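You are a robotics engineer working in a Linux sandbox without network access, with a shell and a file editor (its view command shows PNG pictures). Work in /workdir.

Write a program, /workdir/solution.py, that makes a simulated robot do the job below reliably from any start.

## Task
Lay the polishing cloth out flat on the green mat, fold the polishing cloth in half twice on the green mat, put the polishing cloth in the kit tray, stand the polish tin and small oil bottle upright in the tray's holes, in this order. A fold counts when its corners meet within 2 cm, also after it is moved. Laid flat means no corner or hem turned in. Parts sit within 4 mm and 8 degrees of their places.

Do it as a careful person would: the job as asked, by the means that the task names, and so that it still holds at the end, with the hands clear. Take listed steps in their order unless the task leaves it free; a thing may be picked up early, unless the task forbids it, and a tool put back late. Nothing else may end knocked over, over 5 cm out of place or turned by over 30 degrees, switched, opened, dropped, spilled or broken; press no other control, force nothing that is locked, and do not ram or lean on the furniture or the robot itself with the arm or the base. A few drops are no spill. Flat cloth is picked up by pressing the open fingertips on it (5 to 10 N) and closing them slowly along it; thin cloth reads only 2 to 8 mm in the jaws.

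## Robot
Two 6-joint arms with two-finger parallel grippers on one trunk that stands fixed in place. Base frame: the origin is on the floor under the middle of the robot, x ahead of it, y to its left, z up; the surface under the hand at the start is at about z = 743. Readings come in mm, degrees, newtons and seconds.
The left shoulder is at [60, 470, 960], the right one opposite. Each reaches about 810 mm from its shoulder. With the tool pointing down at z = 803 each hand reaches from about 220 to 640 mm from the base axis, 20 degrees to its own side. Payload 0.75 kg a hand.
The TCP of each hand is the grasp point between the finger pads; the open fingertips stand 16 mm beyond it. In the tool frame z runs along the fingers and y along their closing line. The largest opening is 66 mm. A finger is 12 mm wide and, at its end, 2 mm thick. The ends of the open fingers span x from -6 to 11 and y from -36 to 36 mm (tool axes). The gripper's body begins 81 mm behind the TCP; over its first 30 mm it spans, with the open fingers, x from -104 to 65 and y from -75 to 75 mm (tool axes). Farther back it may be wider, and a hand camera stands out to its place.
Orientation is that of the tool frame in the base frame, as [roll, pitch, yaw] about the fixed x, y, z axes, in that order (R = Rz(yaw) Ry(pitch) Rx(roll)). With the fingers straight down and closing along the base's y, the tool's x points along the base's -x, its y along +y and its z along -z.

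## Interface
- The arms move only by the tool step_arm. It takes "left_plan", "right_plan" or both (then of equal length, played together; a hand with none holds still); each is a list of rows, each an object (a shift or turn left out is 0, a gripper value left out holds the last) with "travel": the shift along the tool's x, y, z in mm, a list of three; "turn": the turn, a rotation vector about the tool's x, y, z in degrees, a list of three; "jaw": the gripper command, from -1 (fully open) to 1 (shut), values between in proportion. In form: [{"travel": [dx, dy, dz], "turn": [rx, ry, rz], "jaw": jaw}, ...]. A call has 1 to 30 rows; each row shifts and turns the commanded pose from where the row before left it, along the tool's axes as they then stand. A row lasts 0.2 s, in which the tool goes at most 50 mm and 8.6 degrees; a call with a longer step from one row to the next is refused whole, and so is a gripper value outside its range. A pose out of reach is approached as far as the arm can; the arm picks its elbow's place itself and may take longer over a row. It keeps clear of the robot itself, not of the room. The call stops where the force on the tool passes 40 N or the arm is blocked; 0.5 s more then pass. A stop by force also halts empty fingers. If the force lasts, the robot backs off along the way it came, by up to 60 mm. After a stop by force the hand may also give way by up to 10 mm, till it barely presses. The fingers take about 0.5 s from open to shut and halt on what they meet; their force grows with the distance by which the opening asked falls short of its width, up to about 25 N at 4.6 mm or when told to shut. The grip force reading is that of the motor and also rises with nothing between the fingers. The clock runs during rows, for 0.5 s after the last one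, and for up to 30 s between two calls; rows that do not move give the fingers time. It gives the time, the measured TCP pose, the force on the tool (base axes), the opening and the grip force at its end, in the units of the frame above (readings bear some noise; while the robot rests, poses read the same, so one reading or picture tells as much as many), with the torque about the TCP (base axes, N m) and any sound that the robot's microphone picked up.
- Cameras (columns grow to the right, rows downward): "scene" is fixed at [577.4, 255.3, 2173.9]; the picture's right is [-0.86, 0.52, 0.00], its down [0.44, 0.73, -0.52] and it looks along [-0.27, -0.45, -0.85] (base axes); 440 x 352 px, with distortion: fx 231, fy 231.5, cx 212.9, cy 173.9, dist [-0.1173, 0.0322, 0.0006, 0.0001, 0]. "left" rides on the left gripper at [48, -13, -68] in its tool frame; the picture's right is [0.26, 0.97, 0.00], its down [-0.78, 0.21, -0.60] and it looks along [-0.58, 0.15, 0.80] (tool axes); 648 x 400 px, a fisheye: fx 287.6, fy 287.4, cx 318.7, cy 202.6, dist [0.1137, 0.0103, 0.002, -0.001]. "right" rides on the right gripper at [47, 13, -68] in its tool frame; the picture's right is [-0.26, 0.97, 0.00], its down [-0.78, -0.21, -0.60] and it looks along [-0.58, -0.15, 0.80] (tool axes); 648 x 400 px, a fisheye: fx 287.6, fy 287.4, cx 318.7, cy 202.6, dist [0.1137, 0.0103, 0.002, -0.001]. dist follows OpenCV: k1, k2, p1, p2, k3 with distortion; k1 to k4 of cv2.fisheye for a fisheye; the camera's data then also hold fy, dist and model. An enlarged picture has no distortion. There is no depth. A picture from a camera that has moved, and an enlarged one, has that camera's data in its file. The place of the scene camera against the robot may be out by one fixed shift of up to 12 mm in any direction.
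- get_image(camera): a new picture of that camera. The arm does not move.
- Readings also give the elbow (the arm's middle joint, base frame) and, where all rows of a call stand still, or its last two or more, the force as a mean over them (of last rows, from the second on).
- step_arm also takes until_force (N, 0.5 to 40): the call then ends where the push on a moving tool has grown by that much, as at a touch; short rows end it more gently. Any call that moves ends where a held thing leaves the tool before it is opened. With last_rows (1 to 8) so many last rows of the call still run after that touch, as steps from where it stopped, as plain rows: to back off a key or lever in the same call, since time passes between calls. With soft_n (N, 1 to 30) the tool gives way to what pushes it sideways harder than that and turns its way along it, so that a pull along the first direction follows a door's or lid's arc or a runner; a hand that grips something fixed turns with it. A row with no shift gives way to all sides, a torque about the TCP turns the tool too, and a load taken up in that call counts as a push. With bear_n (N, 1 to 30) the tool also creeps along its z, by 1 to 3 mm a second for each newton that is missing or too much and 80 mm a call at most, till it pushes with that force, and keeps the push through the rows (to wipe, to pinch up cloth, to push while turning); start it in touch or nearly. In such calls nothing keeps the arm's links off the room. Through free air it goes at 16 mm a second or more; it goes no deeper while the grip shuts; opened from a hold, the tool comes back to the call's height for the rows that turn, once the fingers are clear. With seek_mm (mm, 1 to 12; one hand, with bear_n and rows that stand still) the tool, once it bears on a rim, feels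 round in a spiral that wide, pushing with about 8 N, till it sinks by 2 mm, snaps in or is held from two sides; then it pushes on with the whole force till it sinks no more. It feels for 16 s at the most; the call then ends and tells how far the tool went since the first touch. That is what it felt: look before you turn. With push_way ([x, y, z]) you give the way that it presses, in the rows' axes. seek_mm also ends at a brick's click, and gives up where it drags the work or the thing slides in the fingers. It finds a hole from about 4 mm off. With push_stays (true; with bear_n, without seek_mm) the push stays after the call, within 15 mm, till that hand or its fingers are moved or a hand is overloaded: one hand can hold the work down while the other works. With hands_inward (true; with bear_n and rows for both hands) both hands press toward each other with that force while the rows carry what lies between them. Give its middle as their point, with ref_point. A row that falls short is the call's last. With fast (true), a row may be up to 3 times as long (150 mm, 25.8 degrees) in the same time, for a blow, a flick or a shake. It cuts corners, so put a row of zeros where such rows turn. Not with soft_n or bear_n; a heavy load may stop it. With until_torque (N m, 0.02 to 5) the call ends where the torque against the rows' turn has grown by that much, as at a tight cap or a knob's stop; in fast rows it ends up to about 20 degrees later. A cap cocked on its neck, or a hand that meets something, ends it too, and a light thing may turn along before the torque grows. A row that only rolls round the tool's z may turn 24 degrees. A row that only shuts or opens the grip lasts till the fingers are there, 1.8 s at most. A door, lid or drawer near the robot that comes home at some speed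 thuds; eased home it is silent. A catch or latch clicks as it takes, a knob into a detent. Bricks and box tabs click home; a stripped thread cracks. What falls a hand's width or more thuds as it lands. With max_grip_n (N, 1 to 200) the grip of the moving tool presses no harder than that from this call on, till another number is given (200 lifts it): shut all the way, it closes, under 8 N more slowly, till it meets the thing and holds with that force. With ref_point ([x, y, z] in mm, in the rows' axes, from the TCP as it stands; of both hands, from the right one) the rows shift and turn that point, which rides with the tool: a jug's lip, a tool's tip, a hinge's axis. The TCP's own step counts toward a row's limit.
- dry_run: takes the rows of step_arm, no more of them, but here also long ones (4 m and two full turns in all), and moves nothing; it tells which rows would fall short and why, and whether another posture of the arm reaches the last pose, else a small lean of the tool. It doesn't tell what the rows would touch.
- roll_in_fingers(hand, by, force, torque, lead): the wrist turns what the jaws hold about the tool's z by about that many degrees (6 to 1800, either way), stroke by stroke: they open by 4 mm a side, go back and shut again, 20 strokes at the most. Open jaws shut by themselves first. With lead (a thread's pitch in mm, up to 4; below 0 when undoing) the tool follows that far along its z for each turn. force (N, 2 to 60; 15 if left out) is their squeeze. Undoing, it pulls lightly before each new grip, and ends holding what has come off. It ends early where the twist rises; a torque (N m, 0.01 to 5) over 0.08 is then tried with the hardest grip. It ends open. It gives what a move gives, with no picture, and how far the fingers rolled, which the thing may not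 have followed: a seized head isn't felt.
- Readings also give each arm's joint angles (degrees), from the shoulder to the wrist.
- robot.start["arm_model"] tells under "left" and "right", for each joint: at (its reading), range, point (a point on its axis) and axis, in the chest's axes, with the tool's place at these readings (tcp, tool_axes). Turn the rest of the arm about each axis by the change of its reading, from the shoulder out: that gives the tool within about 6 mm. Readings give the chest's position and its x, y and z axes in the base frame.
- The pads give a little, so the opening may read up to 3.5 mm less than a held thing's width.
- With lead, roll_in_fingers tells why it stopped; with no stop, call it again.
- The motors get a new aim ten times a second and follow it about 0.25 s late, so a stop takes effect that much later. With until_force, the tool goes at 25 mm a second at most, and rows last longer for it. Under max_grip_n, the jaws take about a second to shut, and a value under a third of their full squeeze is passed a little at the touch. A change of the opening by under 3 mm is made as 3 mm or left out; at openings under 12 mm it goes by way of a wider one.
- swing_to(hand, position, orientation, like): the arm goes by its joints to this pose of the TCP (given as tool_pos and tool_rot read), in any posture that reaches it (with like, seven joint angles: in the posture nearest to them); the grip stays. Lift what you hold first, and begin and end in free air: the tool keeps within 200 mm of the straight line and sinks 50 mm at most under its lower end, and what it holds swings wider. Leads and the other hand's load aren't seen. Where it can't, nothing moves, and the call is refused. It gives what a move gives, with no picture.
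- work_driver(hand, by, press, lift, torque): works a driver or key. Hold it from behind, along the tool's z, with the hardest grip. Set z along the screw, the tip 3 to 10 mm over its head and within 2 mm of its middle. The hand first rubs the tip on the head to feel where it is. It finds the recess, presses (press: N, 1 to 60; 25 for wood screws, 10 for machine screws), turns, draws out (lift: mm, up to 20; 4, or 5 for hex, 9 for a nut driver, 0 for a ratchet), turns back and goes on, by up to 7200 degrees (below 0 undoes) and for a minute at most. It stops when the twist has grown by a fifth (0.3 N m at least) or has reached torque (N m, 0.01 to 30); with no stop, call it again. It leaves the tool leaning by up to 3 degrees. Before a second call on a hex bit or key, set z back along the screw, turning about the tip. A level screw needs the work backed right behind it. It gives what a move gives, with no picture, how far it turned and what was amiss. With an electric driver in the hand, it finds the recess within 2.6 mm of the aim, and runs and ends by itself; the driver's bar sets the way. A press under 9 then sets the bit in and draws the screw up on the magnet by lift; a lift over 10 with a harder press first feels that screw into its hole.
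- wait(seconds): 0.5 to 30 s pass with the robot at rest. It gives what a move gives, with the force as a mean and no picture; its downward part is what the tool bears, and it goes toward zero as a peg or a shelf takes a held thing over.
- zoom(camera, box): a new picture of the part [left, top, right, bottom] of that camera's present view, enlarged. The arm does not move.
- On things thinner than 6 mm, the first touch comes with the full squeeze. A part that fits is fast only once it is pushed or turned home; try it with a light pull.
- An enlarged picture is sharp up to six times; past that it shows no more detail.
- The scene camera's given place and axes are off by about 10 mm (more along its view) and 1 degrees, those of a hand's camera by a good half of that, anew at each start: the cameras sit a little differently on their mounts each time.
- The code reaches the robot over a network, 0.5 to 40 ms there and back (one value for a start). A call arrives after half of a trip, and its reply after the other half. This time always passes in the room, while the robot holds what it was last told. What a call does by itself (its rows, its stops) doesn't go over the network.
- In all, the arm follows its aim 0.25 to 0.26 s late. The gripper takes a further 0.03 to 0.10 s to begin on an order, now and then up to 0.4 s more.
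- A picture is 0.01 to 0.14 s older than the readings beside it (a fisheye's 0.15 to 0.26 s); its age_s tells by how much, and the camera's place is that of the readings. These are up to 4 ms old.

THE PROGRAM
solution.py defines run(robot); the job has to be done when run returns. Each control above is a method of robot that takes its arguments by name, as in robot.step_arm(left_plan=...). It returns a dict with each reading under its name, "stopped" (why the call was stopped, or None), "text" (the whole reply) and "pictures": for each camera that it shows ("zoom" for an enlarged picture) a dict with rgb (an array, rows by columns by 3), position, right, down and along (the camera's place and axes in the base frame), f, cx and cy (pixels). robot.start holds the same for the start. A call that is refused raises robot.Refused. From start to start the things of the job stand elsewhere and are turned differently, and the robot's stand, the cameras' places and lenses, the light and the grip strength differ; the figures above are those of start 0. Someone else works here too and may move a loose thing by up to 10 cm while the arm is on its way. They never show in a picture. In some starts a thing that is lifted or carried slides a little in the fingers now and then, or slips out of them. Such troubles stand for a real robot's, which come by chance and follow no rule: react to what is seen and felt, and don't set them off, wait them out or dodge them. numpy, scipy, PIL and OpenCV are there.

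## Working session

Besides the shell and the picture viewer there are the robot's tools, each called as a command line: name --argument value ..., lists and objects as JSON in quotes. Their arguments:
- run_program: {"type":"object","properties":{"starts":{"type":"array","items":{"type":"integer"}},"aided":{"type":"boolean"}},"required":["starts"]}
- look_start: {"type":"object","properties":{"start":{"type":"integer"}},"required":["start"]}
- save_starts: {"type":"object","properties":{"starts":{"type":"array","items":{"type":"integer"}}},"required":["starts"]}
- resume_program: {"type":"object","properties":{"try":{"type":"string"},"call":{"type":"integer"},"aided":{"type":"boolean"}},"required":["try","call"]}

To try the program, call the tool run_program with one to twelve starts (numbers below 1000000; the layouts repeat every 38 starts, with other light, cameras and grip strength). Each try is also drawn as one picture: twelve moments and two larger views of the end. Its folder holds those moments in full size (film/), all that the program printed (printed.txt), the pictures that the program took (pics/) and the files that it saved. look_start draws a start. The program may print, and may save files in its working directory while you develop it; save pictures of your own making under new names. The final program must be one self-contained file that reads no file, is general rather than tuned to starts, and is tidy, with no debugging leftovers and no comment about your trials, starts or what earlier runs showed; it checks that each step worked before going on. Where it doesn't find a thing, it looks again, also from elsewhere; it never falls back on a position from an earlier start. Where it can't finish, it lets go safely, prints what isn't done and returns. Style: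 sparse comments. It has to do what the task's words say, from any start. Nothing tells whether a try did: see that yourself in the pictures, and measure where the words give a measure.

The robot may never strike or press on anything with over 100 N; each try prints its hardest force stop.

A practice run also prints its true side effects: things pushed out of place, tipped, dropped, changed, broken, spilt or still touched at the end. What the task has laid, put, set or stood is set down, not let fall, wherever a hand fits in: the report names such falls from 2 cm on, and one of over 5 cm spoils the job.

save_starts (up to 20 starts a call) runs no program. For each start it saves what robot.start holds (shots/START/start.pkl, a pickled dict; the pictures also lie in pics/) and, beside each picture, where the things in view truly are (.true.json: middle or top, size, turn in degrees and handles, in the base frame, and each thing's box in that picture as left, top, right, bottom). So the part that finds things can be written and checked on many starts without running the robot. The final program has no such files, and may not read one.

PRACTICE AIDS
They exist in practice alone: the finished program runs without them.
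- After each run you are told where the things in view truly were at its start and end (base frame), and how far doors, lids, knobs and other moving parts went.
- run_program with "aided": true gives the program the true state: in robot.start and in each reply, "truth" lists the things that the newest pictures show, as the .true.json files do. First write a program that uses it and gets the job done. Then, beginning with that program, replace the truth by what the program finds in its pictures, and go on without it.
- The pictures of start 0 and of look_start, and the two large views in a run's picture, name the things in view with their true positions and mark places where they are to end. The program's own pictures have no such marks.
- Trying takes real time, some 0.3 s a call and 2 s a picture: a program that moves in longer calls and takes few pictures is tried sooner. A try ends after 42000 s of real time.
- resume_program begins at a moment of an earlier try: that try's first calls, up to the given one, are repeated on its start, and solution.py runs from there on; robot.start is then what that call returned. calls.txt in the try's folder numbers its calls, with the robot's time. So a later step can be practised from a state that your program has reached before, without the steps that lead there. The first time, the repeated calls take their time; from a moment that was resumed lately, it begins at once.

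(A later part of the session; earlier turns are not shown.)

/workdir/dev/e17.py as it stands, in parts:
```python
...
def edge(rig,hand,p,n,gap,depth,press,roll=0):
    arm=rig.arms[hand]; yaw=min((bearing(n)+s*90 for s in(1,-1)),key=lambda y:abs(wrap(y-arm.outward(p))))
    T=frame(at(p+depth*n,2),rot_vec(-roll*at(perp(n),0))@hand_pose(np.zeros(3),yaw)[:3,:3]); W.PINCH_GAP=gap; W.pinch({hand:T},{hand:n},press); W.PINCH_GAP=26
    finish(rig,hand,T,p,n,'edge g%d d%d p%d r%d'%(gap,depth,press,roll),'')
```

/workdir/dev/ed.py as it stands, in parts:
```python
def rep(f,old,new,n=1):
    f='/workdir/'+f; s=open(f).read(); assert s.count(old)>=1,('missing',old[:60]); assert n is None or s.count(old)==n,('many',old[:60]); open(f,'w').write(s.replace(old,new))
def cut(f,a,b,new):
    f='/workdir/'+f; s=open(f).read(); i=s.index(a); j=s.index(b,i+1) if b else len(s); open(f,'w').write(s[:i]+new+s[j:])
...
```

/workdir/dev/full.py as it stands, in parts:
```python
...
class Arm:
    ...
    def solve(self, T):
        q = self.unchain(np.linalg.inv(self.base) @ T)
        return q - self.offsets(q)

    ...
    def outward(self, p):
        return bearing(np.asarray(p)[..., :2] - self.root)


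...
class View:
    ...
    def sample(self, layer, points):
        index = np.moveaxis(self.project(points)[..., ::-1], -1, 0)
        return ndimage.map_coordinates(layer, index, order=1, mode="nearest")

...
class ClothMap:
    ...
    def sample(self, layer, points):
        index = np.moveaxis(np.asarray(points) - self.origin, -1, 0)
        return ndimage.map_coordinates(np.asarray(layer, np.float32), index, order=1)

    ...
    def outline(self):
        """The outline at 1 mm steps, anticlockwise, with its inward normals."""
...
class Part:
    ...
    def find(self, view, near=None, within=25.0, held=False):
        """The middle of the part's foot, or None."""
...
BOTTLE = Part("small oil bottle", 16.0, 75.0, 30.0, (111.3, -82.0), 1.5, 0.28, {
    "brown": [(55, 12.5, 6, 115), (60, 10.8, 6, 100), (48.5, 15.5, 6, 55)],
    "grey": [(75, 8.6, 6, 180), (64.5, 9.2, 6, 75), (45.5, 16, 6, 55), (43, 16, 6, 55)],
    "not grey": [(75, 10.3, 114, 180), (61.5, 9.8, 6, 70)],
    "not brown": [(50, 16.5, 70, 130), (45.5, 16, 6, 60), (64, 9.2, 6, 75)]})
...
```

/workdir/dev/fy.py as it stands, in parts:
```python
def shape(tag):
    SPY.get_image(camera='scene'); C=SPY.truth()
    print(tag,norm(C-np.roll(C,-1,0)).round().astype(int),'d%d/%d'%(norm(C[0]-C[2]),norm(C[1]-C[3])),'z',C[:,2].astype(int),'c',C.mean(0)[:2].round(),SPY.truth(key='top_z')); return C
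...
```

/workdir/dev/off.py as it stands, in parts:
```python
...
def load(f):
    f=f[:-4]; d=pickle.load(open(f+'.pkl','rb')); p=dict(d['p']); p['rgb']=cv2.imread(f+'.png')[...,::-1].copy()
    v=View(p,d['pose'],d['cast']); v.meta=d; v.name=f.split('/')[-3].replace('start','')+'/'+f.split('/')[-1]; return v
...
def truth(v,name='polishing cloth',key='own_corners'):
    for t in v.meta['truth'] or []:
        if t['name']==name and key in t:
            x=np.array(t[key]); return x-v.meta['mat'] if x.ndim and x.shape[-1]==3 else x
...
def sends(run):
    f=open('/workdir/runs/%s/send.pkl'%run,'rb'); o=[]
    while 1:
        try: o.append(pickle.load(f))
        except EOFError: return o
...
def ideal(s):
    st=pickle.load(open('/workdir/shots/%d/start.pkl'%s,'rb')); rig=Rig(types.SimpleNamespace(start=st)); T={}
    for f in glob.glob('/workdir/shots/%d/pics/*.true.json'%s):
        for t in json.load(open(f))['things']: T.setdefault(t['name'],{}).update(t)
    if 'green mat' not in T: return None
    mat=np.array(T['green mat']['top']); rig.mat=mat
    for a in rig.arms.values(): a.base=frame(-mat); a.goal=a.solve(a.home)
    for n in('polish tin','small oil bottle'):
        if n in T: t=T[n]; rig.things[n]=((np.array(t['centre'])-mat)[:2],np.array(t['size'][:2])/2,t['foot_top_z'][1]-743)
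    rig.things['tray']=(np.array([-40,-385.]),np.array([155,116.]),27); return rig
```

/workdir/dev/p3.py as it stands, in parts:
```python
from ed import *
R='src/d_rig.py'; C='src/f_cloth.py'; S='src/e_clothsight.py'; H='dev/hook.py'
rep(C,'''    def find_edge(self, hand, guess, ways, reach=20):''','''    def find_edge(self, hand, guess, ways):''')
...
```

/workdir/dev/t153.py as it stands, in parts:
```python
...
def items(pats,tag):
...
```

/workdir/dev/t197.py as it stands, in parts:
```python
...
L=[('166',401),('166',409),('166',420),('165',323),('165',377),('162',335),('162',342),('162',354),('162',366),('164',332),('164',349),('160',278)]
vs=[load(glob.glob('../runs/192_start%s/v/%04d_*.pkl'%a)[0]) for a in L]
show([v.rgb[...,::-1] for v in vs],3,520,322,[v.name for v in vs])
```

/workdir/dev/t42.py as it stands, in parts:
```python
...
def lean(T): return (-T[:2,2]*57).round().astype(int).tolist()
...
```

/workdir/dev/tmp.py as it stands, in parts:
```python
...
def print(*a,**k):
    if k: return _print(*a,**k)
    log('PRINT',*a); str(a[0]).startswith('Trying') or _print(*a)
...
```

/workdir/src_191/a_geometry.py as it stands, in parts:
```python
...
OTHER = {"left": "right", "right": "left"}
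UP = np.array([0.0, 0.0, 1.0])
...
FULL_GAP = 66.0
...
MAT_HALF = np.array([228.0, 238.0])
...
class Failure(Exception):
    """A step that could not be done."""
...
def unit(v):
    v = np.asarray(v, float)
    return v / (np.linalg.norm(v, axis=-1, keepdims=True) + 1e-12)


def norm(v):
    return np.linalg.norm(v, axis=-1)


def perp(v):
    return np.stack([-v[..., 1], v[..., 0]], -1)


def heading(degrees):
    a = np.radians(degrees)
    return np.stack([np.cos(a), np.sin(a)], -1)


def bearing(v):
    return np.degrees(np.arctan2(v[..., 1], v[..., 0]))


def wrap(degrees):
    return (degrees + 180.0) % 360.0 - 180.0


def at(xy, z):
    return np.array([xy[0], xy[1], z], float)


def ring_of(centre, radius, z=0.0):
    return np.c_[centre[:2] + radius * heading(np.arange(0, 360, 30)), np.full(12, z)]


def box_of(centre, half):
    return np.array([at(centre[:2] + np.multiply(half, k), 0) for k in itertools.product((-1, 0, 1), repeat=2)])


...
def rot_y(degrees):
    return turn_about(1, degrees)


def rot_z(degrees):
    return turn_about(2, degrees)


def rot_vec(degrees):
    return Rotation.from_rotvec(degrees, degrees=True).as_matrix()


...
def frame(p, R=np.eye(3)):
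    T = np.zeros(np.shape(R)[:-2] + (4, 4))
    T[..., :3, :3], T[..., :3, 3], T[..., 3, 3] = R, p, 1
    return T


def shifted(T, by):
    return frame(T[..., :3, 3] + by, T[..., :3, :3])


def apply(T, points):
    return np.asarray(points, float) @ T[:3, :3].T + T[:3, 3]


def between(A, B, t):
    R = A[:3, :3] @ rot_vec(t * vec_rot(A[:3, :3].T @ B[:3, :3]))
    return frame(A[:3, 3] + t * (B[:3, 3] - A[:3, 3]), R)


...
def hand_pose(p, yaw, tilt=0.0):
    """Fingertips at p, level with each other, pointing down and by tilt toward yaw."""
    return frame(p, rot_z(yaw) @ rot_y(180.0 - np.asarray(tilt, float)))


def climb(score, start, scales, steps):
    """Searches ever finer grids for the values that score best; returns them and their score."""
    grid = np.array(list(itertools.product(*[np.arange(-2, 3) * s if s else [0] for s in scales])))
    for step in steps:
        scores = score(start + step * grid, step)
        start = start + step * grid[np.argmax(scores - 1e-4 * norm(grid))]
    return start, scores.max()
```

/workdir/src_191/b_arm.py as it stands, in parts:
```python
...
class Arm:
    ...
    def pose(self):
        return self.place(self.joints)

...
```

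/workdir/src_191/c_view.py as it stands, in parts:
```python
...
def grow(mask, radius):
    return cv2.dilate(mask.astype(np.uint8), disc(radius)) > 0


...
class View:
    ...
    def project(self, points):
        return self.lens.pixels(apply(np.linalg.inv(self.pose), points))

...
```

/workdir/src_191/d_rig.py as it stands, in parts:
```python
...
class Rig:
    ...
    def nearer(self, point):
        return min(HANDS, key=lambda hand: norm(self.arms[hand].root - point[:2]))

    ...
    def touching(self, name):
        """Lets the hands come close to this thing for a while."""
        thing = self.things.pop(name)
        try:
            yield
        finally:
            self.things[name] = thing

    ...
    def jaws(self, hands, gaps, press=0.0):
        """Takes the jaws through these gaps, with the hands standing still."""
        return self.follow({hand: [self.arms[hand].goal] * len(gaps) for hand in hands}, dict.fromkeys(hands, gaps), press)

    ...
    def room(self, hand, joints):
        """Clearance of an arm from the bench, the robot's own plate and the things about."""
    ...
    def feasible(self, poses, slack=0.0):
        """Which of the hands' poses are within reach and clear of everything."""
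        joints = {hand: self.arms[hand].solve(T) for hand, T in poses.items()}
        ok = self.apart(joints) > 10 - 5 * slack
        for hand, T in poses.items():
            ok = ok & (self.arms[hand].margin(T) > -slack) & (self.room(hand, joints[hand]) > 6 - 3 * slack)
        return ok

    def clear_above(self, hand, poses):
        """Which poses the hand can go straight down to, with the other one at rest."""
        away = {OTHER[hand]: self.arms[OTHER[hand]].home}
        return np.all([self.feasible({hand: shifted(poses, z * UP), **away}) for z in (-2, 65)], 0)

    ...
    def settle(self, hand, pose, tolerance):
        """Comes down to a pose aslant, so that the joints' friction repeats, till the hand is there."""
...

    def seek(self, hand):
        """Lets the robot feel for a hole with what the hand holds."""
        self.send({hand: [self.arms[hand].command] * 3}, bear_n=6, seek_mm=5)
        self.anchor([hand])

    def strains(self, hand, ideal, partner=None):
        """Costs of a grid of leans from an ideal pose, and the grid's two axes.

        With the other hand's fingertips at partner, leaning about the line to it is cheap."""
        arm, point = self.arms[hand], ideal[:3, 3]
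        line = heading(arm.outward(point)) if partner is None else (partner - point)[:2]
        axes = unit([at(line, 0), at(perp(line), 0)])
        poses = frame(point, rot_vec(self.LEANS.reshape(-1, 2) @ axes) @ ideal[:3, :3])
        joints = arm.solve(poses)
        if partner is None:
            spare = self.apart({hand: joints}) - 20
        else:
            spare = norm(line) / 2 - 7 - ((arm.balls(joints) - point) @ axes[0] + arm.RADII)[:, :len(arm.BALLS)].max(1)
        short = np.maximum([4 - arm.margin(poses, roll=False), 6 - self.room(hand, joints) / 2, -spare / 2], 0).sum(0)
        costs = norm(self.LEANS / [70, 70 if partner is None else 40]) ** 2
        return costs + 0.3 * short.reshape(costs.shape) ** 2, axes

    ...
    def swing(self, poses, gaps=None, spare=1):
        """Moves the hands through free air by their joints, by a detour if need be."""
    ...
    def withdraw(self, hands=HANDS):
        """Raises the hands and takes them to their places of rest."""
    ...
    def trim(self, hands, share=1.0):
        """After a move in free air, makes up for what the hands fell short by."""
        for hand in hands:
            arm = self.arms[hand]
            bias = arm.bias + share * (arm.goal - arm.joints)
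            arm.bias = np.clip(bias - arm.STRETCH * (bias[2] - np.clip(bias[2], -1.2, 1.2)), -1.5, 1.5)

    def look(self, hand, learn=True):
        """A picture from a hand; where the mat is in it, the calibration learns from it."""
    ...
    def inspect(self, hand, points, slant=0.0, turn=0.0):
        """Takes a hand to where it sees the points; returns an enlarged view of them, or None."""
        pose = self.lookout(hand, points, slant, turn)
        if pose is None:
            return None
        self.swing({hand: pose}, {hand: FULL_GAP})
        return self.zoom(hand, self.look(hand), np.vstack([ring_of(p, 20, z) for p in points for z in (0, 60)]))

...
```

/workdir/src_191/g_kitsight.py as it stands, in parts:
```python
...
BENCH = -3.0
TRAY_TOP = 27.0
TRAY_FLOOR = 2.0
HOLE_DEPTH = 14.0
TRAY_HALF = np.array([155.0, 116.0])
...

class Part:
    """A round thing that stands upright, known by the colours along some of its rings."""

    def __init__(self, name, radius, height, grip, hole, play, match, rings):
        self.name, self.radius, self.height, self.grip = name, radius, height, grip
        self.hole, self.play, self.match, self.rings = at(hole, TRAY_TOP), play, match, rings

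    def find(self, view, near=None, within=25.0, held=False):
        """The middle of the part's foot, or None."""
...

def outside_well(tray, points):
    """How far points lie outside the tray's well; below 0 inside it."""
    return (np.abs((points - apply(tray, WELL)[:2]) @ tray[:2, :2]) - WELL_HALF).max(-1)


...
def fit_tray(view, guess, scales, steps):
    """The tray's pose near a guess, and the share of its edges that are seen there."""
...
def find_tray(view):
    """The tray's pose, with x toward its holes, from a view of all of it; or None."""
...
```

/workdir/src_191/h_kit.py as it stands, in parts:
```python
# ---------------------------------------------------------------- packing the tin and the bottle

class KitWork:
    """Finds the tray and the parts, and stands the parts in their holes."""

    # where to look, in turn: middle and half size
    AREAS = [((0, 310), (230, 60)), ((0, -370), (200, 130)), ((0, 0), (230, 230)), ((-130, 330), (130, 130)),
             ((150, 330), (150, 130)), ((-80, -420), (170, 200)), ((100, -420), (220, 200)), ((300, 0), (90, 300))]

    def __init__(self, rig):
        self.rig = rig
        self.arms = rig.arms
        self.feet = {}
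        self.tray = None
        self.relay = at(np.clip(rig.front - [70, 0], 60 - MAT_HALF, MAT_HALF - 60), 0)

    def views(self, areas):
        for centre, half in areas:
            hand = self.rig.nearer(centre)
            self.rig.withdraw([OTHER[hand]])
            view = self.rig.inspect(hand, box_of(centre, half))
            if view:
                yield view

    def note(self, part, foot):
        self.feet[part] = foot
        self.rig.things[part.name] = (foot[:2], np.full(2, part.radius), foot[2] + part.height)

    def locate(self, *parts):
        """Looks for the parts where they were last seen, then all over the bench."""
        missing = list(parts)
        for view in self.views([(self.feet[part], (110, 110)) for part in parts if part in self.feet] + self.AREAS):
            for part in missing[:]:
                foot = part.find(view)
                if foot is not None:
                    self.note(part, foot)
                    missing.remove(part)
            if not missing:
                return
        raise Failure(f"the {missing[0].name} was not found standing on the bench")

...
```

View /workdir/pics/a.png

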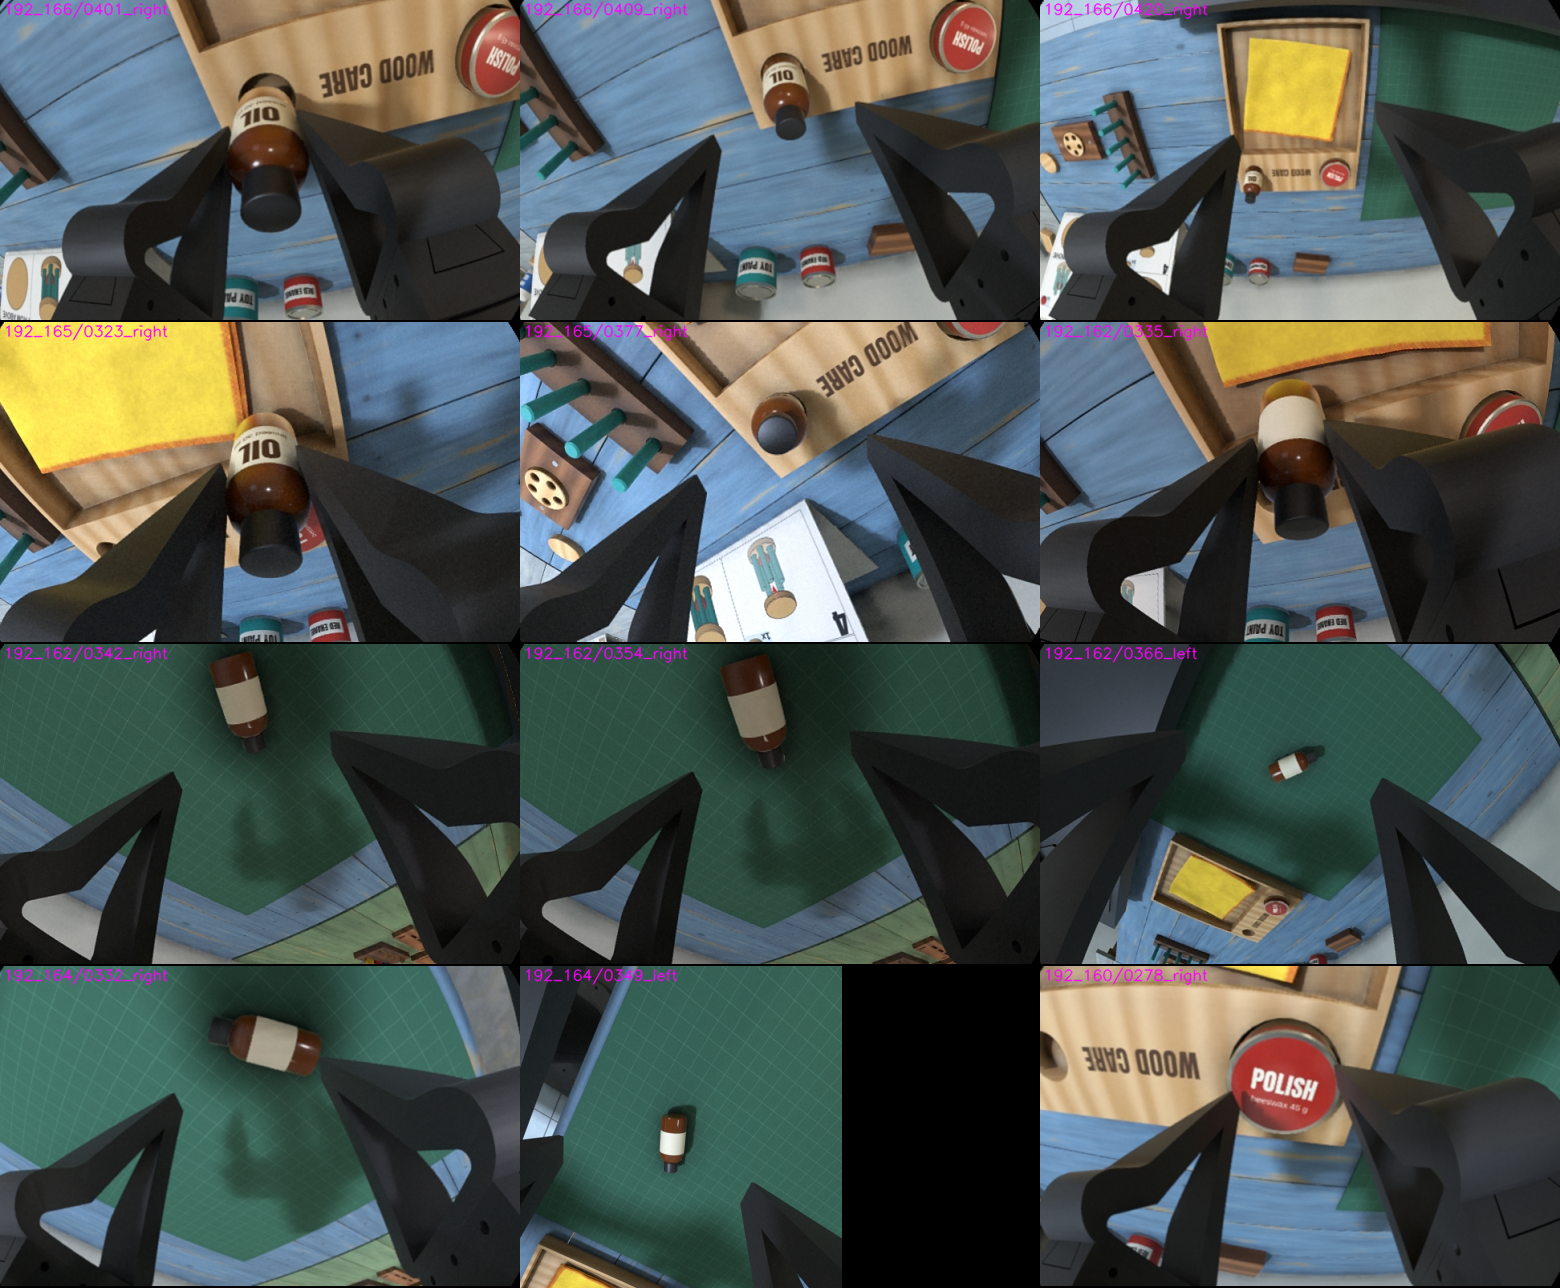

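```bash
cd /workdir/dev; cat > t198.py <<'E'
from off import *
for r in sys.argv[1:]:
  for d in sorted(glob.glob('../runs/%s*'%r)):
    o=[]
    for s in sends(d.split('/')[-1]):
        if 'insert' in s['by'] and s['h']=='right' and 20<s['gap']<35: e=(s['P']-s['T'])[:3,3]; o.append('%s%.1f,%.1f,%.1f F%.0f'%('s' if 'settle' in s['by'] else 'k' if 'seek' in s['by'] else 'z%.0f:'%s['T'][2,3],*e,s['F'][2]))
    if o: print(d[-3:],' | '.join(o[-7:]))
E
python3 t198.py 192 191 175 172; sed -n 78,104p ../src/b_arm.py; sed -n 8,22p ../src/b_arm.py; cat > t199.py <<'E'
from off import *
ims=[]
for a in [('166',401),('161',342),('166',393),('162',326)]:
    g=glob.glob('../runs/192_start%s/v/%04d_*.pkl'%a)
    if not g: continue
    v=load(g[0]); c=truth(v,'small oil bottle','centre')-[0,0,37.5]; f=BOTTLE.find(v,c,15,held=a[1]>400 or a[0]=='161')
    if f is None: continue
    b=bearing(v.pose[:3,3]-f); z=np.arange(-2,52,2.)
    P=f+np.dstack([16*heading(b+np.arange(-50,51,10))[None].repeat(len(z),0),z[:,None].repeat(11,1)])
    print(a,' '.join('%d:%.1f'%(k,x) for k,x in zip(z,np.median(v.sample(v.light,P),1))))
E
python3 t199.py; grep -n "^def " ../src/a_geometry.py | cut -d: -f2 | tr '\n' ' '
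```

```text
161 z46:1.2,-0.4,4.6 F12 | z65:0.8,-0.4,-1.7 F-5 | s2.4,0.5,0.2 F2 | s-0.2,-0.8,0.2 F2 | s-0.1,0.1,-0.1 F2 | z46:-0.1,0.0,0.4 F2 | z37:-0.1,-0.4,1.4 F5
165 z45:-0.2,0.2,5.9 F12 | z64:-1.9,1.4,-2.7 F-5 | s-0.5,0.8,-0.2 F2 | s0.6,0.3,-0.3 F1 | z44:0.7,-1.1,7.7 F12 | k0.0,0.0,0.0 F1 | z35:-2.1,-1.1,4.8 F10
166 s-0.1,-1.1,1.6 F2 | s-0.2,0.2,-1.2 F1 | z48:0.1,0.1,2.7 F10 | z39:3.8,-0.5,2.9 F1
167 s5.3,-0.4,-1.6 F2 | s0.2,-0.7,1.0 F2 | s0.8,-0.4,0.3 F2 | s0.4,0.7,-0.6 F1 | z46:-0.3,-0.6,2.5 F6 | z37:-0.6,-0.5,0.8 F3
151 s1.2,-3.7,-2.1 F1 | s1.0,-1.1,-1.1 F2 | s-0.8,0.5,0.5 F2 | s-0.2,-0.4,0.2 F2 | z48:-0.3,0.1,-1.1 F2 | z39:-0.5,0.2,-0.6 F2
158 s1.4,1.1,-0.8 F1 | s0.0,-1.2,-0.9 F1 | s1.5,-0.2,-0.7 F2 | s-1.4,-0.5,1.4 F2 | z58:0.0,-0.4,-1.0 F2 | z49:0.1,-0.5,1.1 F5
137 s1.7,0.0,1.1 F2 | s0.6,0.6,0.2 F3 | s-0.9,0.6,-0.2 F2 | s-0.9,0.2,1.0 F2 | z47:-1.2,-0.2,-1.7 F3 | z38:-0.8,-0.5,1.5 F10
138 s-2.4,-0.3,-1.2 F2 | s0.6,-0.6,1.1 F1 | s0.1,2.2,-0.3 F2 | s0.1,-1.1,0.5 F3 | z49:-1.0,-0.9,-0.5 F2 | z40:-0.2,-1.2,1.2 F7
121 z43:-1.8,-0.3,1.7 F10 | z34:-1.6,-0.6,10.1 F23 | z62:-5.6,0.1,-6.7 F-10 | s1.5,-3.3,-5.4 F2 | s0.6,-0.2,1.3 F2 | z47:-1.0,-0.1,-1.0 F3 | z38:-1.3,-0.4,1.5 F6
123 s3.3,-1.1,-4.7 F2 | s0.9,-1.3,2.5 F2 | s0.7,0.3,-0.3 F2 | s0.1,1.0,-1.0 F3 | z46:-1.3,0.1,0.3 F1 | z37:-1.3,0.2,2.3 F9
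124 s1.3,2.1,-0.6 F2 | s-0.8,-2.2,0.7 F1 | s0.5,1.5,1.8 F2 | s0.8,-0.1,-0.2 F2 | z44:0.2,-1.9,7.8 F14 | k-0.1,-0.0,0.2 F-2 | z35:-8.1,-4.4,3.6 F4
126 s2.5,-3.7,3.5 F3 | s1.3,-1.7,0.9 F1 | s0.9,-0.6,-0.5 F2 | s-0.5,1.8,-1.0 F2 | z47:-0.1,-0.1,0.8 F2 | z38:-0.3,0.1,1.5 F2
        return np.stack([self.spin * swivel, lean - self.crook, bend + self.crook,
                         self.spin * bearing(M[..., 2]), pitch, self.spin * roll], -1)

    def burden(self, q):
        """How heavily the arm's weight bears on each joint."""
        load = np.zeros(q.shape)
        load[..., 2] = np.sin(np.radians(q[..., 1] + q[..., 2]))
        load[..., 1] = np.sin(np.radians(q[..., 1] + self.crook)) + 0.7 * load[..., 2]
        return load

    def offsets(self, q):
        return self.errors[:6] + np.r_[0, self.errors[12:], 0, 0, 0] * (self.burden(q) - [0, 1.4, 0.9, 0, 0, 0])

    def aim(self, q, press):
        """The command that takes the joints on to q, and there presses down with so many newtons."""
        self.lead = self.lead + np.minimum(np.abs(q - self.goal) / 0.4, 1) * (np.sign(q - self.goal) - self.lead)
        self.goal = q
        burden = self.burden(q)
        levers = np.degrees(self.chain(q) - self.chain(q + np.eye(6)))[:, 2, 3] / 1000
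        friction = self.lead * (self.FRICTION + self.DRAG * np.abs(burden))
        command = q + self.bias + friction - self.SAG * burden + self.SOFTNESS * levers * press
        return np.clip(command, self.stops[0] + 0.4, self.stops[1] - 0.4)

    def place(self, q):
        """True fingertip pose in the mat's frame for the readings q."""
        return self.base @ self.chain(q + self.offsets(q))

    # balls (x, y, z from the fingertips, radius) that cover the hand; the first two are the fingers
    BALLS = np.array([[0, 16, -24, 22], [0, -16, -24, 22], [0, 25, -68, 34], [0, -25, -68, 34],
                      [0, 42, -116, 42], [0, -42, -116, 42], [0, 0, -166, 48], [0, 0, -216, 48],
                      [-76, 0, -108, 40], [40, 0, -98, 28]], float)
    RADII = np.r_[BALLS[:, 3], [55] * 4]
    # the robot keeps the other arm this much farther off the wrist
    BERTHS = np.array([0, 0, 0, 0, 0, 0, 3, 3, 0, 0, 11, 0, 0, 0])
    # how far each joint stays off its command: degrees, degrees per burden, degrees per N m
    FRICTION = np.array([0.3, 0.0, 0.25, 0.15, 0.13, 0.33])
    DRAG = np.array([0.0, 0.55, 0.27, 0.0, 0.0, 0.0])
    SAG = np.array([0.0, 0.95, 0.6, 0.0, 0.0, 0.0])
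    SOFTNESS = np.array([0.3, 0.28, 0.24, 0.6, 0.24, 0.0])
    # the joint motion that hardly moves the hand when the arm is nearly straight
    STRETCH = np.array([0.0, -0.5, 1.0, 0.0, -0.5, 0.0])

('166', 401) -2:3.6 0:3.9 2:4.3 4:4.7 6:4.9 8:4.9 10:4.9 12:4.9 14:4.9 16:4.8 18:4.9 20:5.1 22:5.2 24:5.0 26:5.0 28:5.2 30:5.1 32:4.7 34:4.7 36:4.6 38:4.7 40:4.6 42:4.6 44:4.9 46:5.1 48:4.3 50:4.0
('166', 393) -2:3.5 0:3.5 2:3.5 4:3.6 6:3.6 8:3.7 10:3.7 12:3.8 14:3.8 16:4.0 18:4.2 20:4.4 22:4.5 24:4.5 26:4.5 28:4.6 30:4.5 32:4.5 34:4.5 36:4.5 38:4.5 40:4.6 42:4.5 44:4.4 46:4.4 48:4.0 50:3.7
('162', 326) -2:3.3 0:3.3 2:3.4 4:3.4 6:3.4 8:3.4 10:3.5 12:3.5 14:3.6 16:3.8 18:4.0 20:4.2 22:4.3 24:4.4 26:4.5 28:4.5 30:4.5 32:4.6 34:4.6 36:4.6 38:4.6 40:4.6 42:4.6 44:4.5 46:4.3 48:3.8 50:3.5
def unit(v) def norm(v) def perp(v) def heading(degrees) def bearing(v) def wrap(degrees) def at(xy, z) def ring_of(centre, radius, z=0.0) def box_of(centre, half) def hull_of(points, margin) def turn_about(axis, degrees) def rot_y(degrees) def rot_z(degrees) def rot_vec(degrees) def vec_rot(R) def frame(p, R=np.eye(3)) def shifted(T, by) def apply(T, points) def between(A, B, t) def along(way, marks) def leg_lengths(ways, step, turn) def hand_pose(p, yaw, tilt=0.0) def climb(score, start, scales, steps) 
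```

```bash
cd /workdir; mkdir -p src_192; cp src/*.py src_192/; cd dev; python3 - <<'E'
from ed import *
cut('src/g_kitsight.py','class Part:','def outside_well','''def lean_of(pose):
    return np.degrees(np.arccos(np.clip(pose[2, 2], -1, 1)))


def part_colours(view):
    """From 0 to 1, how much each pixel has of the parts' colours, and how little."""
    red = np.clip((-view.over_red - 0.25) / 0.6, 0, 1) * (view.over_blue < 0.7)
    brown = np.clip((-view.over_red - 0.12) / 0.25, 0, 1) * np.clip((view.over_red + 1.2) / 0.2, 0, 1)
    grey = np.exp(-(view.over_red ** 2 + (view.over_blue - 0.15) ** 2) / 0.2 ** 2)
    layers = {"red": red, "brown": brown, "grey": grey}
    return {**layers, **{"not " + colour: 1 - layer for colour, layer in layers.items()}}


class Part:
    """A round thing, known by the colours along some of its rings; its frame has z from the foot to the top."""

    def __init__(self, name, radius, height, grip, hole, play, match, rings, flank=None):
        self.name, self.radius, self.height, self.grip = name, radius, height, grip
        self.hole, self.play, self.match, self.rings, self.flank = at(hole, TRAY_TOP), play, match, rings, flank

    def sole(self, pose):
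        """The point under the part's middle that is level with its lowest edge."""
        return at(apply(pose, self.height / 2 * UP), pose[2, 3] - self.radius * norm(pose[:2, 2]))

    def extent(self, pose):
        """How far the part reaches out sideways from its middle."""
        return self.radius + self.height / 3 * norm(pose[:2, 2])

    def fit(self, view, guesses, freedom, least):
        """The pose that suits the view best, near one of the guesses and with this freedom to shift and turn; or None."""
        layers, pivot = part_colours(view), 0.7 * self.height * UP

        def score(poses):
            facing = bearing((view.pose[:3, 3] - poses[:, None, :3, 3]) @ poses[:, :3, :3])
            shares = []
            for colour, rings in (self.flank if lean_of(guesses[0]) > 60 else self.rings).items():
                z, radius, angle = np.array([(z, radius, side * angle) for z, radius, *arc in rings
                                             for angle in np.arange(*arc, 12) for side in (-1, 1)]).T
                ring = radius[:, None] * heading(facing + angle)
                points = np.dstack([ring, np.broadcast_to(z, ring.shape[:2])]) @ np.swapaxes(poses[:, :3, :3], 1, 2)
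                shares.append(view.sample(layers[colour], points + poses[:, None, :3, 3]).mean(1))
            return np.prod(shares, 0)

        def moved(moves):
            return frame(apply(best, pivot) + moves[..., :3], rot_vec(moves[..., 3:]) @ best[:3, :3]) @ frame(-pivot)

        best = guesses[np.argmax(np.concatenate([score(some) for some in np.array_split(guesses, len(guesses) // 4000 + 1)]))]
        move, quality = climb(lambda moves, _: score(moved(moves)), np.zeros(6), freedom, [1.5, 1, 1, 0.6, 0.4, 0.2])
        return moved(move) if quality > least else None

    def find(self, view, level):
        """The pose of the part, standing or lying on the heights that level gives for points; or None."""
        colour, rings = next(iter(self.rings.items()))
        pixels = np.argwhere(grow(part_colours(view)[colour] > 0.7, 3))[::3, ::-1]

        def spots(height, pitch):
            seen = np.vstack([view.ground(pixels, z + height) for z in (BENCH, TRAY_TOP)])
            cells = np.unique(np.round(seen[norm(seen - view.pose[:3, 3]) < 560, :2] / 12), axis=0)
            around = np.mgrid[-12:13:pitch, -12:13:pitch].reshape(2, -1).T
            points = np.unique((12 * cells[:, None] + around).reshape(-1, 2), axis=0)
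            return np.c_[points, level(points)]

        feet, middles = spots(rings[0][0], 3), spots(self.radius, 6) + self.radius * UP
        pose = self.fit(view, frame(feet), [1, 1, 0, 0, 0, 0], self.match) if len(feet) else None
        if pose is None and self.flank and len(middles):
            lying = frame(np.zeros(3), rot_z(np.arange(0, 360, 15)) @ rot_y(90)) @ frame(-self.height / 2 * UP)
            pose = self.fit(view, (frame(middles)[:, None] @ lying).reshape(-1, 4, 4), [1, 1, 0, 0, 0, 2], 0.4)
        return pose

    def refit(self, view, guess, loose):
        """The part's pose near a guess, or None; a loose part may also have sunk or tipped."""
        shifts = np.mgrid[-15:16:3, -15:16:3, -18 * loose:3 * loose + 1:3].reshape(3, -1).T
        if not loose:
            return self.fit(view, frame(shifts) @ guess, [1, 1, 0, 0, 0, 0], 0.2)
        tipped = guess @ frame(np.zeros(3), rot_vec(np.mgrid[-18:19:3, -18:19:3, :1].reshape(3, -1).T))
        return self.fit(view, np.vstack([frame(shifts) @ guess, tipped]), [1, 1, 1.5, 1.5, 1.5, 0], 0.2)


# rings by colour: height, radius, and arc to either side of the direction toward the camera
TIN = Part("polish tin", 27.5, 28.0, 12.5, (111.3, 72.5), 2.0, 0.41, {
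    "red": [(28, 21, 6, 180), (28, 23, 6, 180), (28, 23.9, 6, 180)],
    "not red": [(28, 24.9, 6, 180), (28, 26, 6, 180)]})
BOTTLE = Part("small oil bottle", 16.0, 75.0, 20.0, (111.3, -82.0), 1.5, 0.28, {
    "brown": [(55, 12.5, 6, 115), (60, 10.8, 6, 100), (48.5, 15.5, 6, 55), (16, 16, 6, 55)],
    "grey": [(75, 8.6, 6, 180), (64.5, 9.2, 6, 75), (45.5, 16, 6, 55), (43, 16, 6, 55), (21.5, 16, 6, 55)],
    "not grey": [(75, 10.3, 114, 180), (61.5, 9.8, 6, 70), (16, 16, 6, 55)],
    "not brown": [(50, 16.5, 70, 130), (45.5, 16, 6, 60), (64, 9.2, 6, 75), (21.5, 16, 6, 55)]}, {
    "brown": [(z, 16, 6, 70) for z in (3, 9, 15, 50)] + [(55, 12.5, 6, 70)],
    "grey": [(z, 16, 6, 60) for z in (22, 33, 44)] + [(z, 9.2, 6, 60) for z in (68, 73)],
    "not brown": [(z, 19, 84, 90) for z in (3, 9, 15, 50, 55)] + [(z, 16, 6, 40) for z in (22, 44)],
    "not grey": [(z, 19, 84, 90) for z in (22, 33, 44)] + [(z, 12.5, 84, 90) for z in (68, 73)]})
PARTS = (TIN, BOTTLE)


''')
open('/workdir/src/h_kit.py','w').write('''# ---------------------------------------------------------------- packing the tin and the bottle

class KitWork:
    """Finds the tray and the parts, and stands the parts in their holes."""

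    # where to look, in turn: middle and half size
    AREAS = [((0, 310), (230, 60)), ((0, -370), (200, 130)), ((0, 0), (230, 230)), ((-130, 330), (130, 130)),
             ((150, 330), (150, 130)), ((-80, -420), (170, 200)), ((100, -420), (220, 200)), ((300, 0), (90, 300))]
    # how high over everything a part is carried: it may slide down in the jaws
    CLEARANCE = 22.0

    def __init__(self, rig):
        self.rig = rig
        self.arms = rig.arms
        self.places = {}
        self.inhand = None
        self.tray = None
        self.relay = at(np.clip(rig.front - [70, 0], 60 - MAT_HALF, MAT_HALF - 60), 0)

    @property
    def packer(self):
        return self.rig.nearer(self.tray[:2, 3])

    def off_tray(self, points):
        """How far points lie outside the tray's outline."""
        if self.tray is None:
            return np.inf
        return (np.abs((points[..., :2] - self.tray[:2, 3]) @ self.tray[:2, :2]) - TRAY_HALF).max(-1)

    def level(self, points):
        """The height of what a part would rest on at these points."""
        ground = np.where((np.abs(points[..., :2]) < MAT_HALF).all(-1), 0, BENCH)
        if self.tray is None:
            return ground
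        return np.select([outside_well(self.tray, points[..., :2]) < 0, self.off_tray(points) < 0], [TRAY_FLOOR + 5, TRAY_TOP], ground)

    def views(self, areas):
        for centre, half in areas:
            hand = self.rig.nearer(centre)
            self.rig.withdraw([OTHER[hand]])
            view = self.rig.inspect(hand, box_of(centre, half))
            if view:
                yield view

    def note(self, part, pose):
        self.places[part], sole = pose, part.sole(pose)
        self.rig.things[part.name] = (sole[:2], np.full(2, part.extent(pose)), sole[2] + part.height)

    def locate(self, *parts):
        """Looks for the parts where they were last seen, then all over the bench."""
        missing = list(parts)
        for view in self.views([(self.places[part][:2, 3], (110, 110)) for part in parts if part in self.places] + self.AREAS):
            for part in missing[:]:
                pose = part.find(view, self.level)
                if pose is not None:
                    self.note(part, pose)
                    missing.remove(part)
            if not missing:
                return
        raise Failure(f"the {missing[0].name} was not found on the bench")

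    def locate_tray(self):
        last = [] if self.tray is None else [(self.tray[:2, 3], self.rig.things["tray"][1] + 27)]
        for view in self.views(last + sorted(self.AREAS, key=lambda area: area[0][1] >= 0)):
            tray = find_tray(view)
            if tray is not None:
                self.tray = tray
                self.rig.things["tray"] = (tray[:2, 3], np.abs(tray[:2, :2]) @ TRAY_HALF - 12, TRAY_TOP)
                return
        raise Failure("the kit tray was not found")

    def standing_grips(self, arm, part, goal):
        """Hand poses on a standing part, the same with the part at goal, and their costs; the jaws close along any lean."""
        place, rise = self.places[part], part.grip * UP
        turns, tilts = (a.ravel() for a in np.meshgrid(np.arange(-120, 121, 15), np.arange(0, 41, 5)))
        picks = hand_pose(place[:3, 3] + rise, arm.outward(place[:3, 3]) + turns, tilts)
        costs = tilts / 10 + (turns / 70) ** 2 + 60 * np.abs(perp(picks[:, :2, 1]) @ place[:2, 2])
        return [picks, hand_pose(goal + rise, arm.outward(goal), tilts)], costs

    def lying_grips(self, arm, part, goal):
        """Hand poses aslant on a fallen part, the same with the part lying and standing at goal, and their costs."""
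        place, middle = self.places[part], 0.45 * part.height * UP
        flips, turns, tilts = (a.ravel() for a in np.meshgrid([1, -1], np.arange(-120, 121, 15), np.arange(25, 66, 5)))
        yaws = arm.outward(goal) + turns
        stages = [hand_pose(apply(place, middle), bearing(place[:, 2]) + 90 * (1 + flips), flips * tilts),
                  hand_pose(goal + (part.radius + self.CLEARANCE) * UP, yaws, flips * tilts),
                  hand_pose(goal + middle, yaws, flips * (tilts - 90))]
        return [poses @ frame(12 * UP) for poses in stages], np.abs(tilts - 45) / 10 + (turns / 120) ** 2

    def plan_grip(self, hand, part, goal):
        """The best hand pose on the part where it is, and the one that holds it over goal; or None."""
        rig, arm = self.rig, self.arms[hand]
        stages, costs = (self.lying_grips if lean_of(self.places[part]) > 60 else self.standing_grips)(arm, part, goal)
        picks = stages[0]
        with rig.touching(part.name), rig.touching("tray"):
            ok = np.all([rig.clear_above(hand, poses) for poses in stages], 0)
            costs = costs - np.minimum(rig.room(hand, arm.solve(picks)), 45) / 8
        tips = picks[:, None, :3, 3] + np.r_[-42:-28:4, 30:44:4][:, None] * picks[:, None, :3, 1]
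        best = np.argmin(costs + 2 * (self.level(tips) > tips[..., 2]).sum(1) + 999 * ~ok)
        return (picks[best], stages[1][best]) if ok[best] else None

    def hover(self, hand, part, pose):
        """Takes the open hand to just above the part that this pose grips."""
        over = shifted(pose, (part.height - part.grip + 14) * UP)
        self.rig.withdraw([OTHER[hand]])
        self.rig.swing({hand: shifted(over, 45 * UP)}, {hand: FULL_GAP})
        self.rig.settle(hand, over, 3)

    def grip(self, hand, part, pose):
        """Goes straight down to this pose and shuts the jaws; tells whether they hold the part."""
        self.rig.settle(hand, shifted(pose, (self.arms[hand].target - pose)[2, 3] * UP), 1.2)
        if self.rig.move({hand: pose}, 50, close=True):
            return False
        self.rig.jaws([hand], 2 * part.radius + np.array([10, 7, 4, 0, -10, -10]))
        return self.holding(hand, part)

    def grasp(self, hand, part, pose):
        """Grips the part where a last look from close by shows it; tells whether that worked."""
        self.hover(hand, part, pose)
        place = self.places[part]
        seen = part.refit(self.rig.look(hand, learn=False), place, self.off_tray(place[:3, 3]) < part.radius and lean_of(place) < 60)
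        if seen is None:
            return False
        shift = apply(seen, part.height / 2 * UP) - apply(place, part.height / 2 * UP)
        if not self.grip(hand, part, shifted(pose, shift)):
            return False
        self.rig.things.pop(part.name)
        self.inhand = np.linalg.inv(self.arms[hand].pose) @ shifted(place, shift)
        return True

    def holding(self, hand, part):
        return abs(self.arms[hand].gap - 2 * part.radius + 1.5) < 5

    def check_grip(self, hand, part):
        """Looks at how the part sits in the jaws by now; returns the view."""
        view, pose = self.rig.look(hand, learn=False), self.arms[hand].pose
        seen = part.refit(view, pose @ self.inhand, True)
        if seen is not None:
            self.inhand = np.linalg.inv(pose) @ seen
        return view

    def upright_at(self, hand, foot):
        """The hand pose that holds the part upright with its foot here."""
        held = self.arms[hand].target @ self.inhand
        turn = rot_vec(lean_of(held) * unit(np.cross(held[:3, 2], UP)))
        return frame(foot, turn @ held[:3, :3]) @ np.linalg.inv(self.inhand)

    def carry(self, hand, part, goal, pose):
        """Carries the part by the lowest way to above goal, turning the hand as in pose; tells whether it got there."""
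        rig, first = self.rig, self.arms[hand].target
        start, extent = part.sole(first @ self.inhand), part.extent(first @ self.inhand)
        ways = []
        for via in [(start + goal) / 2, *ring_of(start, 80), *ring_of(goal, 80)]:
            soles = np.vstack([np.linspace(a, b, int(norm(b - a) / 15) + 2) for a, b in ((start, via), (via, goal))])
            tops = [top * (norm(np.maximum(np.abs(soles[:, :2] - centre) - half, 0)) < extent + 18)
                    for centre, half, top in rig.things.values()]
            soles[:, 2] = ndimage.maximum_filter1d(np.max(tops, 0), 3) + self.CLEARANCE
            run = np.r_[0, np.cumsum(norm(np.diff(soles, axis=0)))]
            turns = rot_z(wrap(bearing(pose[:, 1]) - bearing(first[:, 1])) * np.linspace(0, 1, len(run)))
            poses = frame(soles, turns) @ frame(-start) @ first
            ways.append((soles[:, 2].sum() + 20 * soles[:, 2].max() + 1e4 * (~rig.feasible({hand: poses})).sum(), poses))
        return not rig.move({hand: min(ways, key=lambda way: way[0])[1]}, 120, ease=True) and self.holding(hand, part)

    def set_down(self, hand, part):
        """Stands the held part on the mat, where both hands reach it."""
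        rig = self.rig
        if lean_of(self.arms[hand].pose @ self.inhand) < 60:
            self.check_grip(hand, part)
        pose = self.upright_at(hand, self.relay)
        if rig.move({hand: [shifted(pose, z * UP) for z in (self.CLEARANCE, 7)]}, 45):
            return False
        rig.trim([hand])
        return not rig.move({hand: shifted(pose, -1.5 * UP)}, 20, close=True)

    def insert(self, hand, part):
        """Lowers the part from above its hole into it; tells whether it went in."""
        rig, arm = self.rig, self.arms[hand]
        for aside in ((0, 0), (0, 0), (1.3, 0), (-1.3, 0), (0, 1.3), (0, -1.3)):
            tray, quality = fit_tray(self.check_grip(hand, part), self.tray, [1, 1, 0, 0], [1.5, 0.8, 0.4, 0.2])
            rim = self.upright_at(hand, apply(tray, part.hole + at(aside, 0)))
            if quality < 0.1 or not self.holding(hand, part) or not rig.feasible({hand: shifted(rim, 5 * UP)}):
                return False
            rig.settle(hand, shifted(rim, 5 * UP), 0.7)
            if not self.holding(hand, part):
                return False
            rig.move({hand: shifted(rim, -5.5 * UP)}, 20, close=True)
            if arm.pose[2, 3] < rim[2, 3] - 3.3:
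                rig.move({hand: shifted(rim, -min(HOLE_DEPTH + 1, rim[2, 3] - TRAY_TOP - 2) * UP)}, 20, close=True)
                return True
            rig.move({hand: shifted(rim, self.CLEARANCE * UP)}, 40, close=True)
        return False

    def bring(self, hand, part, goal, pick, drop):
        """Takes the part to goal, which is its hole or the mat; tells whether it now stands on the mat."""
        if not self.grasp(hand, part, pick) or not self.carry(hand, part, goal, drop):
            return False
        if goal is not self.relay:
            back = hand_pose(self.relay, self.arms[hand].outward(self.relay))
            if self.insert(hand, part) or not self.holding(hand, part) or not self.carry(hand, part, self.relay, back):
                return False
        return self.set_down(hand, part)

    def let_go(self, hand, part):
        """Opens the jaws once the part is down, and raises the hand."""
        rig, arm = self.rig, self.arms[hand]
        if self.inhand is not None:
            sole = part.sole(arm.target @ self.inhand)
            if self.holding(hand, part) and sole[2] > self.level(sole) + 3:
                rig.move({hand: shifted(arm.target, (self.level(sole) - sole[2]) * UP)}, 25, close=True)
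            self.note(part, arm.pose @ self.inhand)
            self.inhand = None
        rig.jaws([hand], np.maximum([2 * part.radius + 1, 2 * part.radius + 7, FULL_GAP], min(arm.gap, FULL_GAP)))
        rig.move({hand: shifted(arm.target, (part.height - part.grip + 35) * UP)}, 70, ease=True, close=True)
        rig.trim([hand])

    def advance(self, part):
        """Moves the part to its hole, or first to the mat if the tray's hand cannot do that; tells whether it stands there."""
        errands = [(self.packer, self.relay), (OTHER[self.packer], self.relay)]
        if lean_of(self.places[part]) < 60 and self.plan_grip(self.packer, part, self.relay):
            self.locate_tray()
            errands.insert(0, (self.packer, apply(self.tray, part.hole)))
        for hand, goal in errands:
            poses = self.plan_grip(hand, part, goal)
            if poses:
                try:
                    return self.bring(hand, part, goal, *poses)
                finally:
                    self.let_go(hand, part)
        raise Failure(f"the {part.name} is out of reach")

    def unseated(self, part):
        """Below 1 if views from two sides show the part upright on the floor of its hole; None if it is not at the hole."""
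        self.locate_tray()
        hole, offsets, poses = apply(self.tray, part.hole), [], []
        for turn in (-45, 45):
            view = self.rig.inspect(self.packer, box_of(hole, (55, 55)), 34, turn)
            if view is None:
                raise Failure("the tray could not be looked into")
            seat = apply(fit_tray(view, self.tray, [1, 1, 0, 0], [1.5, 0.8, 0.4])[0], part.hole) - HOLE_DEPTH * UP
            poses.append(part.refit(view, frame(seat), True))
            if poses[-1] is None:
                return None
            top = view.project(apply(poses[-1], part.height * UP))
            offsets.append((view.ground(top, seat[2] + part.height) - seat)[:2])
        self.note(part, frame(seat, between(*poses, 0.5)[:3, :3]))
        return max(norm(np.array([*offsets, np.subtract(*offsets)])).max() / (part.play + 2.5), lean_of(self.places[part]) / 8)

    def straighten(self, part):
        """Shuts the jaws about the hole's axis, which rights a part that leans in it."""
        self.places[part][2, 3] = TRAY_TOP + 5 - part.grip
        poses = self.plan_grip(self.packer, part, apply(self.tray, part.hole))
        if poses is None:
            raise Failure(f"the {part.name} is out of reach")
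        self.hover(self.packer, part, poses[0])
        self.grip(self.packer, part, poses[0])
        self.let_go(self.packer, part)

    def stow(self, part):
        """Stands the part in its hole, from wherever it is or comes to be."""
        on_mat, straightened = False, 0
        for _ in range(14):
            misfit = self.unseated(part) if self.off_tray(self.places[part][:3, 3]) < 20 else None
            if misfit is not None and misfit < 1:
                return
            if misfit is not None and straightened < 2:
                straightened += 1
                self.straighten(part)
                continue
            if on_mat:
                self.note(part, frame(at(self.places[part][:2, 3], 0)))
            else:
                self.locate(part)
            try:
                on_mat, straightened = self.advance(part), 0
            except Failure as failure:
                print("Trying again:", failure)
                on_mat = False
        raise Failure(f"the {part.name} could not be stood in its hole")
''')
rep('src/h_kit.py','''            run = np.r_[0, np.cumsum(norm(np.diff(soles, axis=0)))]
''','')
rep('src/h_kit.py','np.linspace(0, 1, len(run)))','np.linspace(-0.15, 1.1, len(soles)).clip(0, 1))')
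cut('src/d_rig.py','    def seek(','    def strains','')
E
sed -n 60,143p ../src/a_geometry.py; sed -n 28,37p ../src/d_rig.py; sed -n 75,95p ../src/c_view.py
```

```text
def wrap(degrees):
    return (degrees + 180.0) % 360.0 - 180.0


def at(xy, z):
    return np.array([xy[0], xy[1], z], float)


def ring_of(centre, radius, z=0.0):
    return np.c_[centre[:2] + radius * heading(np.arange(0, 360, 30)), np.full(12, z)]


def box_of(centre, half):
    return np.array([at(centre[:2] + np.multiply(half, k), 0) for k in itertools.product((-1, 0, 1), repeat=2)])


def hull_of(points, margin):
    """Twelve points round the given ones, so far outside them."""
    ways = heading(np.arange(15, 360, 30))
    return np.c_[points[np.argmax(points[:, :2] @ ways.T, 0), :2] + margin * ways, np.zeros(12)]


def turn_about(axis, degrees):
    """Rotation matrices about a coordinate axis, for any shape of angles."""
    a = np.radians(degrees)
    i, j = (axis + 1) % 3, (axis + 2) % 3
    R = np.zeros(np.shape(a) + (3, 3))
    R[..., axis, axis] = 1
    R[..., i, i] = R[..., j, j] = np.cos(a)
    R[..., j, i] = np.sin(a)
    R[..., i, j] = -np.sin(a)
    return R


def rot_y(degrees):
    return turn_about(1, degrees)


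def rot_z(degrees):
    return turn_about(2, degrees)


def rot_vec(degrees):
    return Rotation.from_rotvec(degrees, degrees=True).as_matrix()


def vec_rot(R):
    return Rotation.from_matrix(R).as_rotvec(degrees=True)


def frame(p, R=np.eye(3)):
    T = np.zeros(np.shape(R)[:-2] + (4, 4))
    T[..., :3, :3], T[..., :3, 3], T[..., 3, 3] = R, p, 1
    return T


def shifted(T, by):
    return frame(T[..., :3, 3] + by, T[..., :3, :3])


def apply(T, points):
    return np.asarray(points, float) @ T[:3, :3].T + T[:3, 3]


def between(A, B, t):
    R = A[:3, :3] @ rot_vec(t * vec_rot(A[:3, :3].T @ B[:3, :3]))
    return frame(A[:3, 3] + t * (B[:3, 3] - A[:3, 3]), R)


def along(way, marks):
    """Poses at fractional indices into a list of poses."""
    return np.array([between(way[int(m)], way[int(m) + 1], m % 1) for m in marks - 1e-9])


def leg_lengths(ways, step, turn):
    """How many steps of this size and turn each leg of the hands' ways takes."""
    return np.max([[max(norm(B[:3, 3] - A[:3, 3]) / step, norm(vec_rot(A[:3, :3].T @ B[:3, :3])) / turn, 1e-3)
                    for A, B in zip(way, way[1:])] for way in ways.values()], 0)


def hand_pose(p, yaw, tilt=0.0):
    """Fingertips at p, level with each other, pointing down and by tilt toward yaw."""
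    return frame(p, rot_z(yaw) @ rot_y(180.0 - np.asarray(tilt, float)))

    @contextlib.contextmanager
    def touching(self, name):
        """Lets the hands come close to this thing for a while."""
        thing = self.things.pop(name)
        try:
            yield
        finally:
            self.things[name] = thing

    def project(self, points):
        return self.lens.pixels(apply(np.linalg.inv(self.pose), points))

    def sample(self, layer, points):
        index = np.moveaxis(self.project(points)[..., ::-1], -1, 0)
        return ndimage.map_coordinates(layer, index, order=1, mode="nearest")

    def ground(self, pixels, z=0.0):
        """Where the pixels' rays meet the level z."""
        d = self.lens.rays(pixels) @ self.pose[:3, :3].T
        return self.pose[:3, 3] + d * ((z - self.pose[2, 3]) / np.minimum(d[..., 2], -1e-3))[..., None]


def grid_points(view):
    """Points on the mat's printed lines: pixels, normals and weights."""
    grey = blur(np.log(view.rgb.sum(2, dtype=np.float32) + 10), 1.5)
    gy, gx = np.gradient(grey)
    gxy, gxx = np.gradient(gx)
    gyy = np.gradient(gy, axis=0)
    spread = np.hypot(gxx - gyy, 2 * gxy)
    curve = (spread - gxx - gyy) / 2
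```

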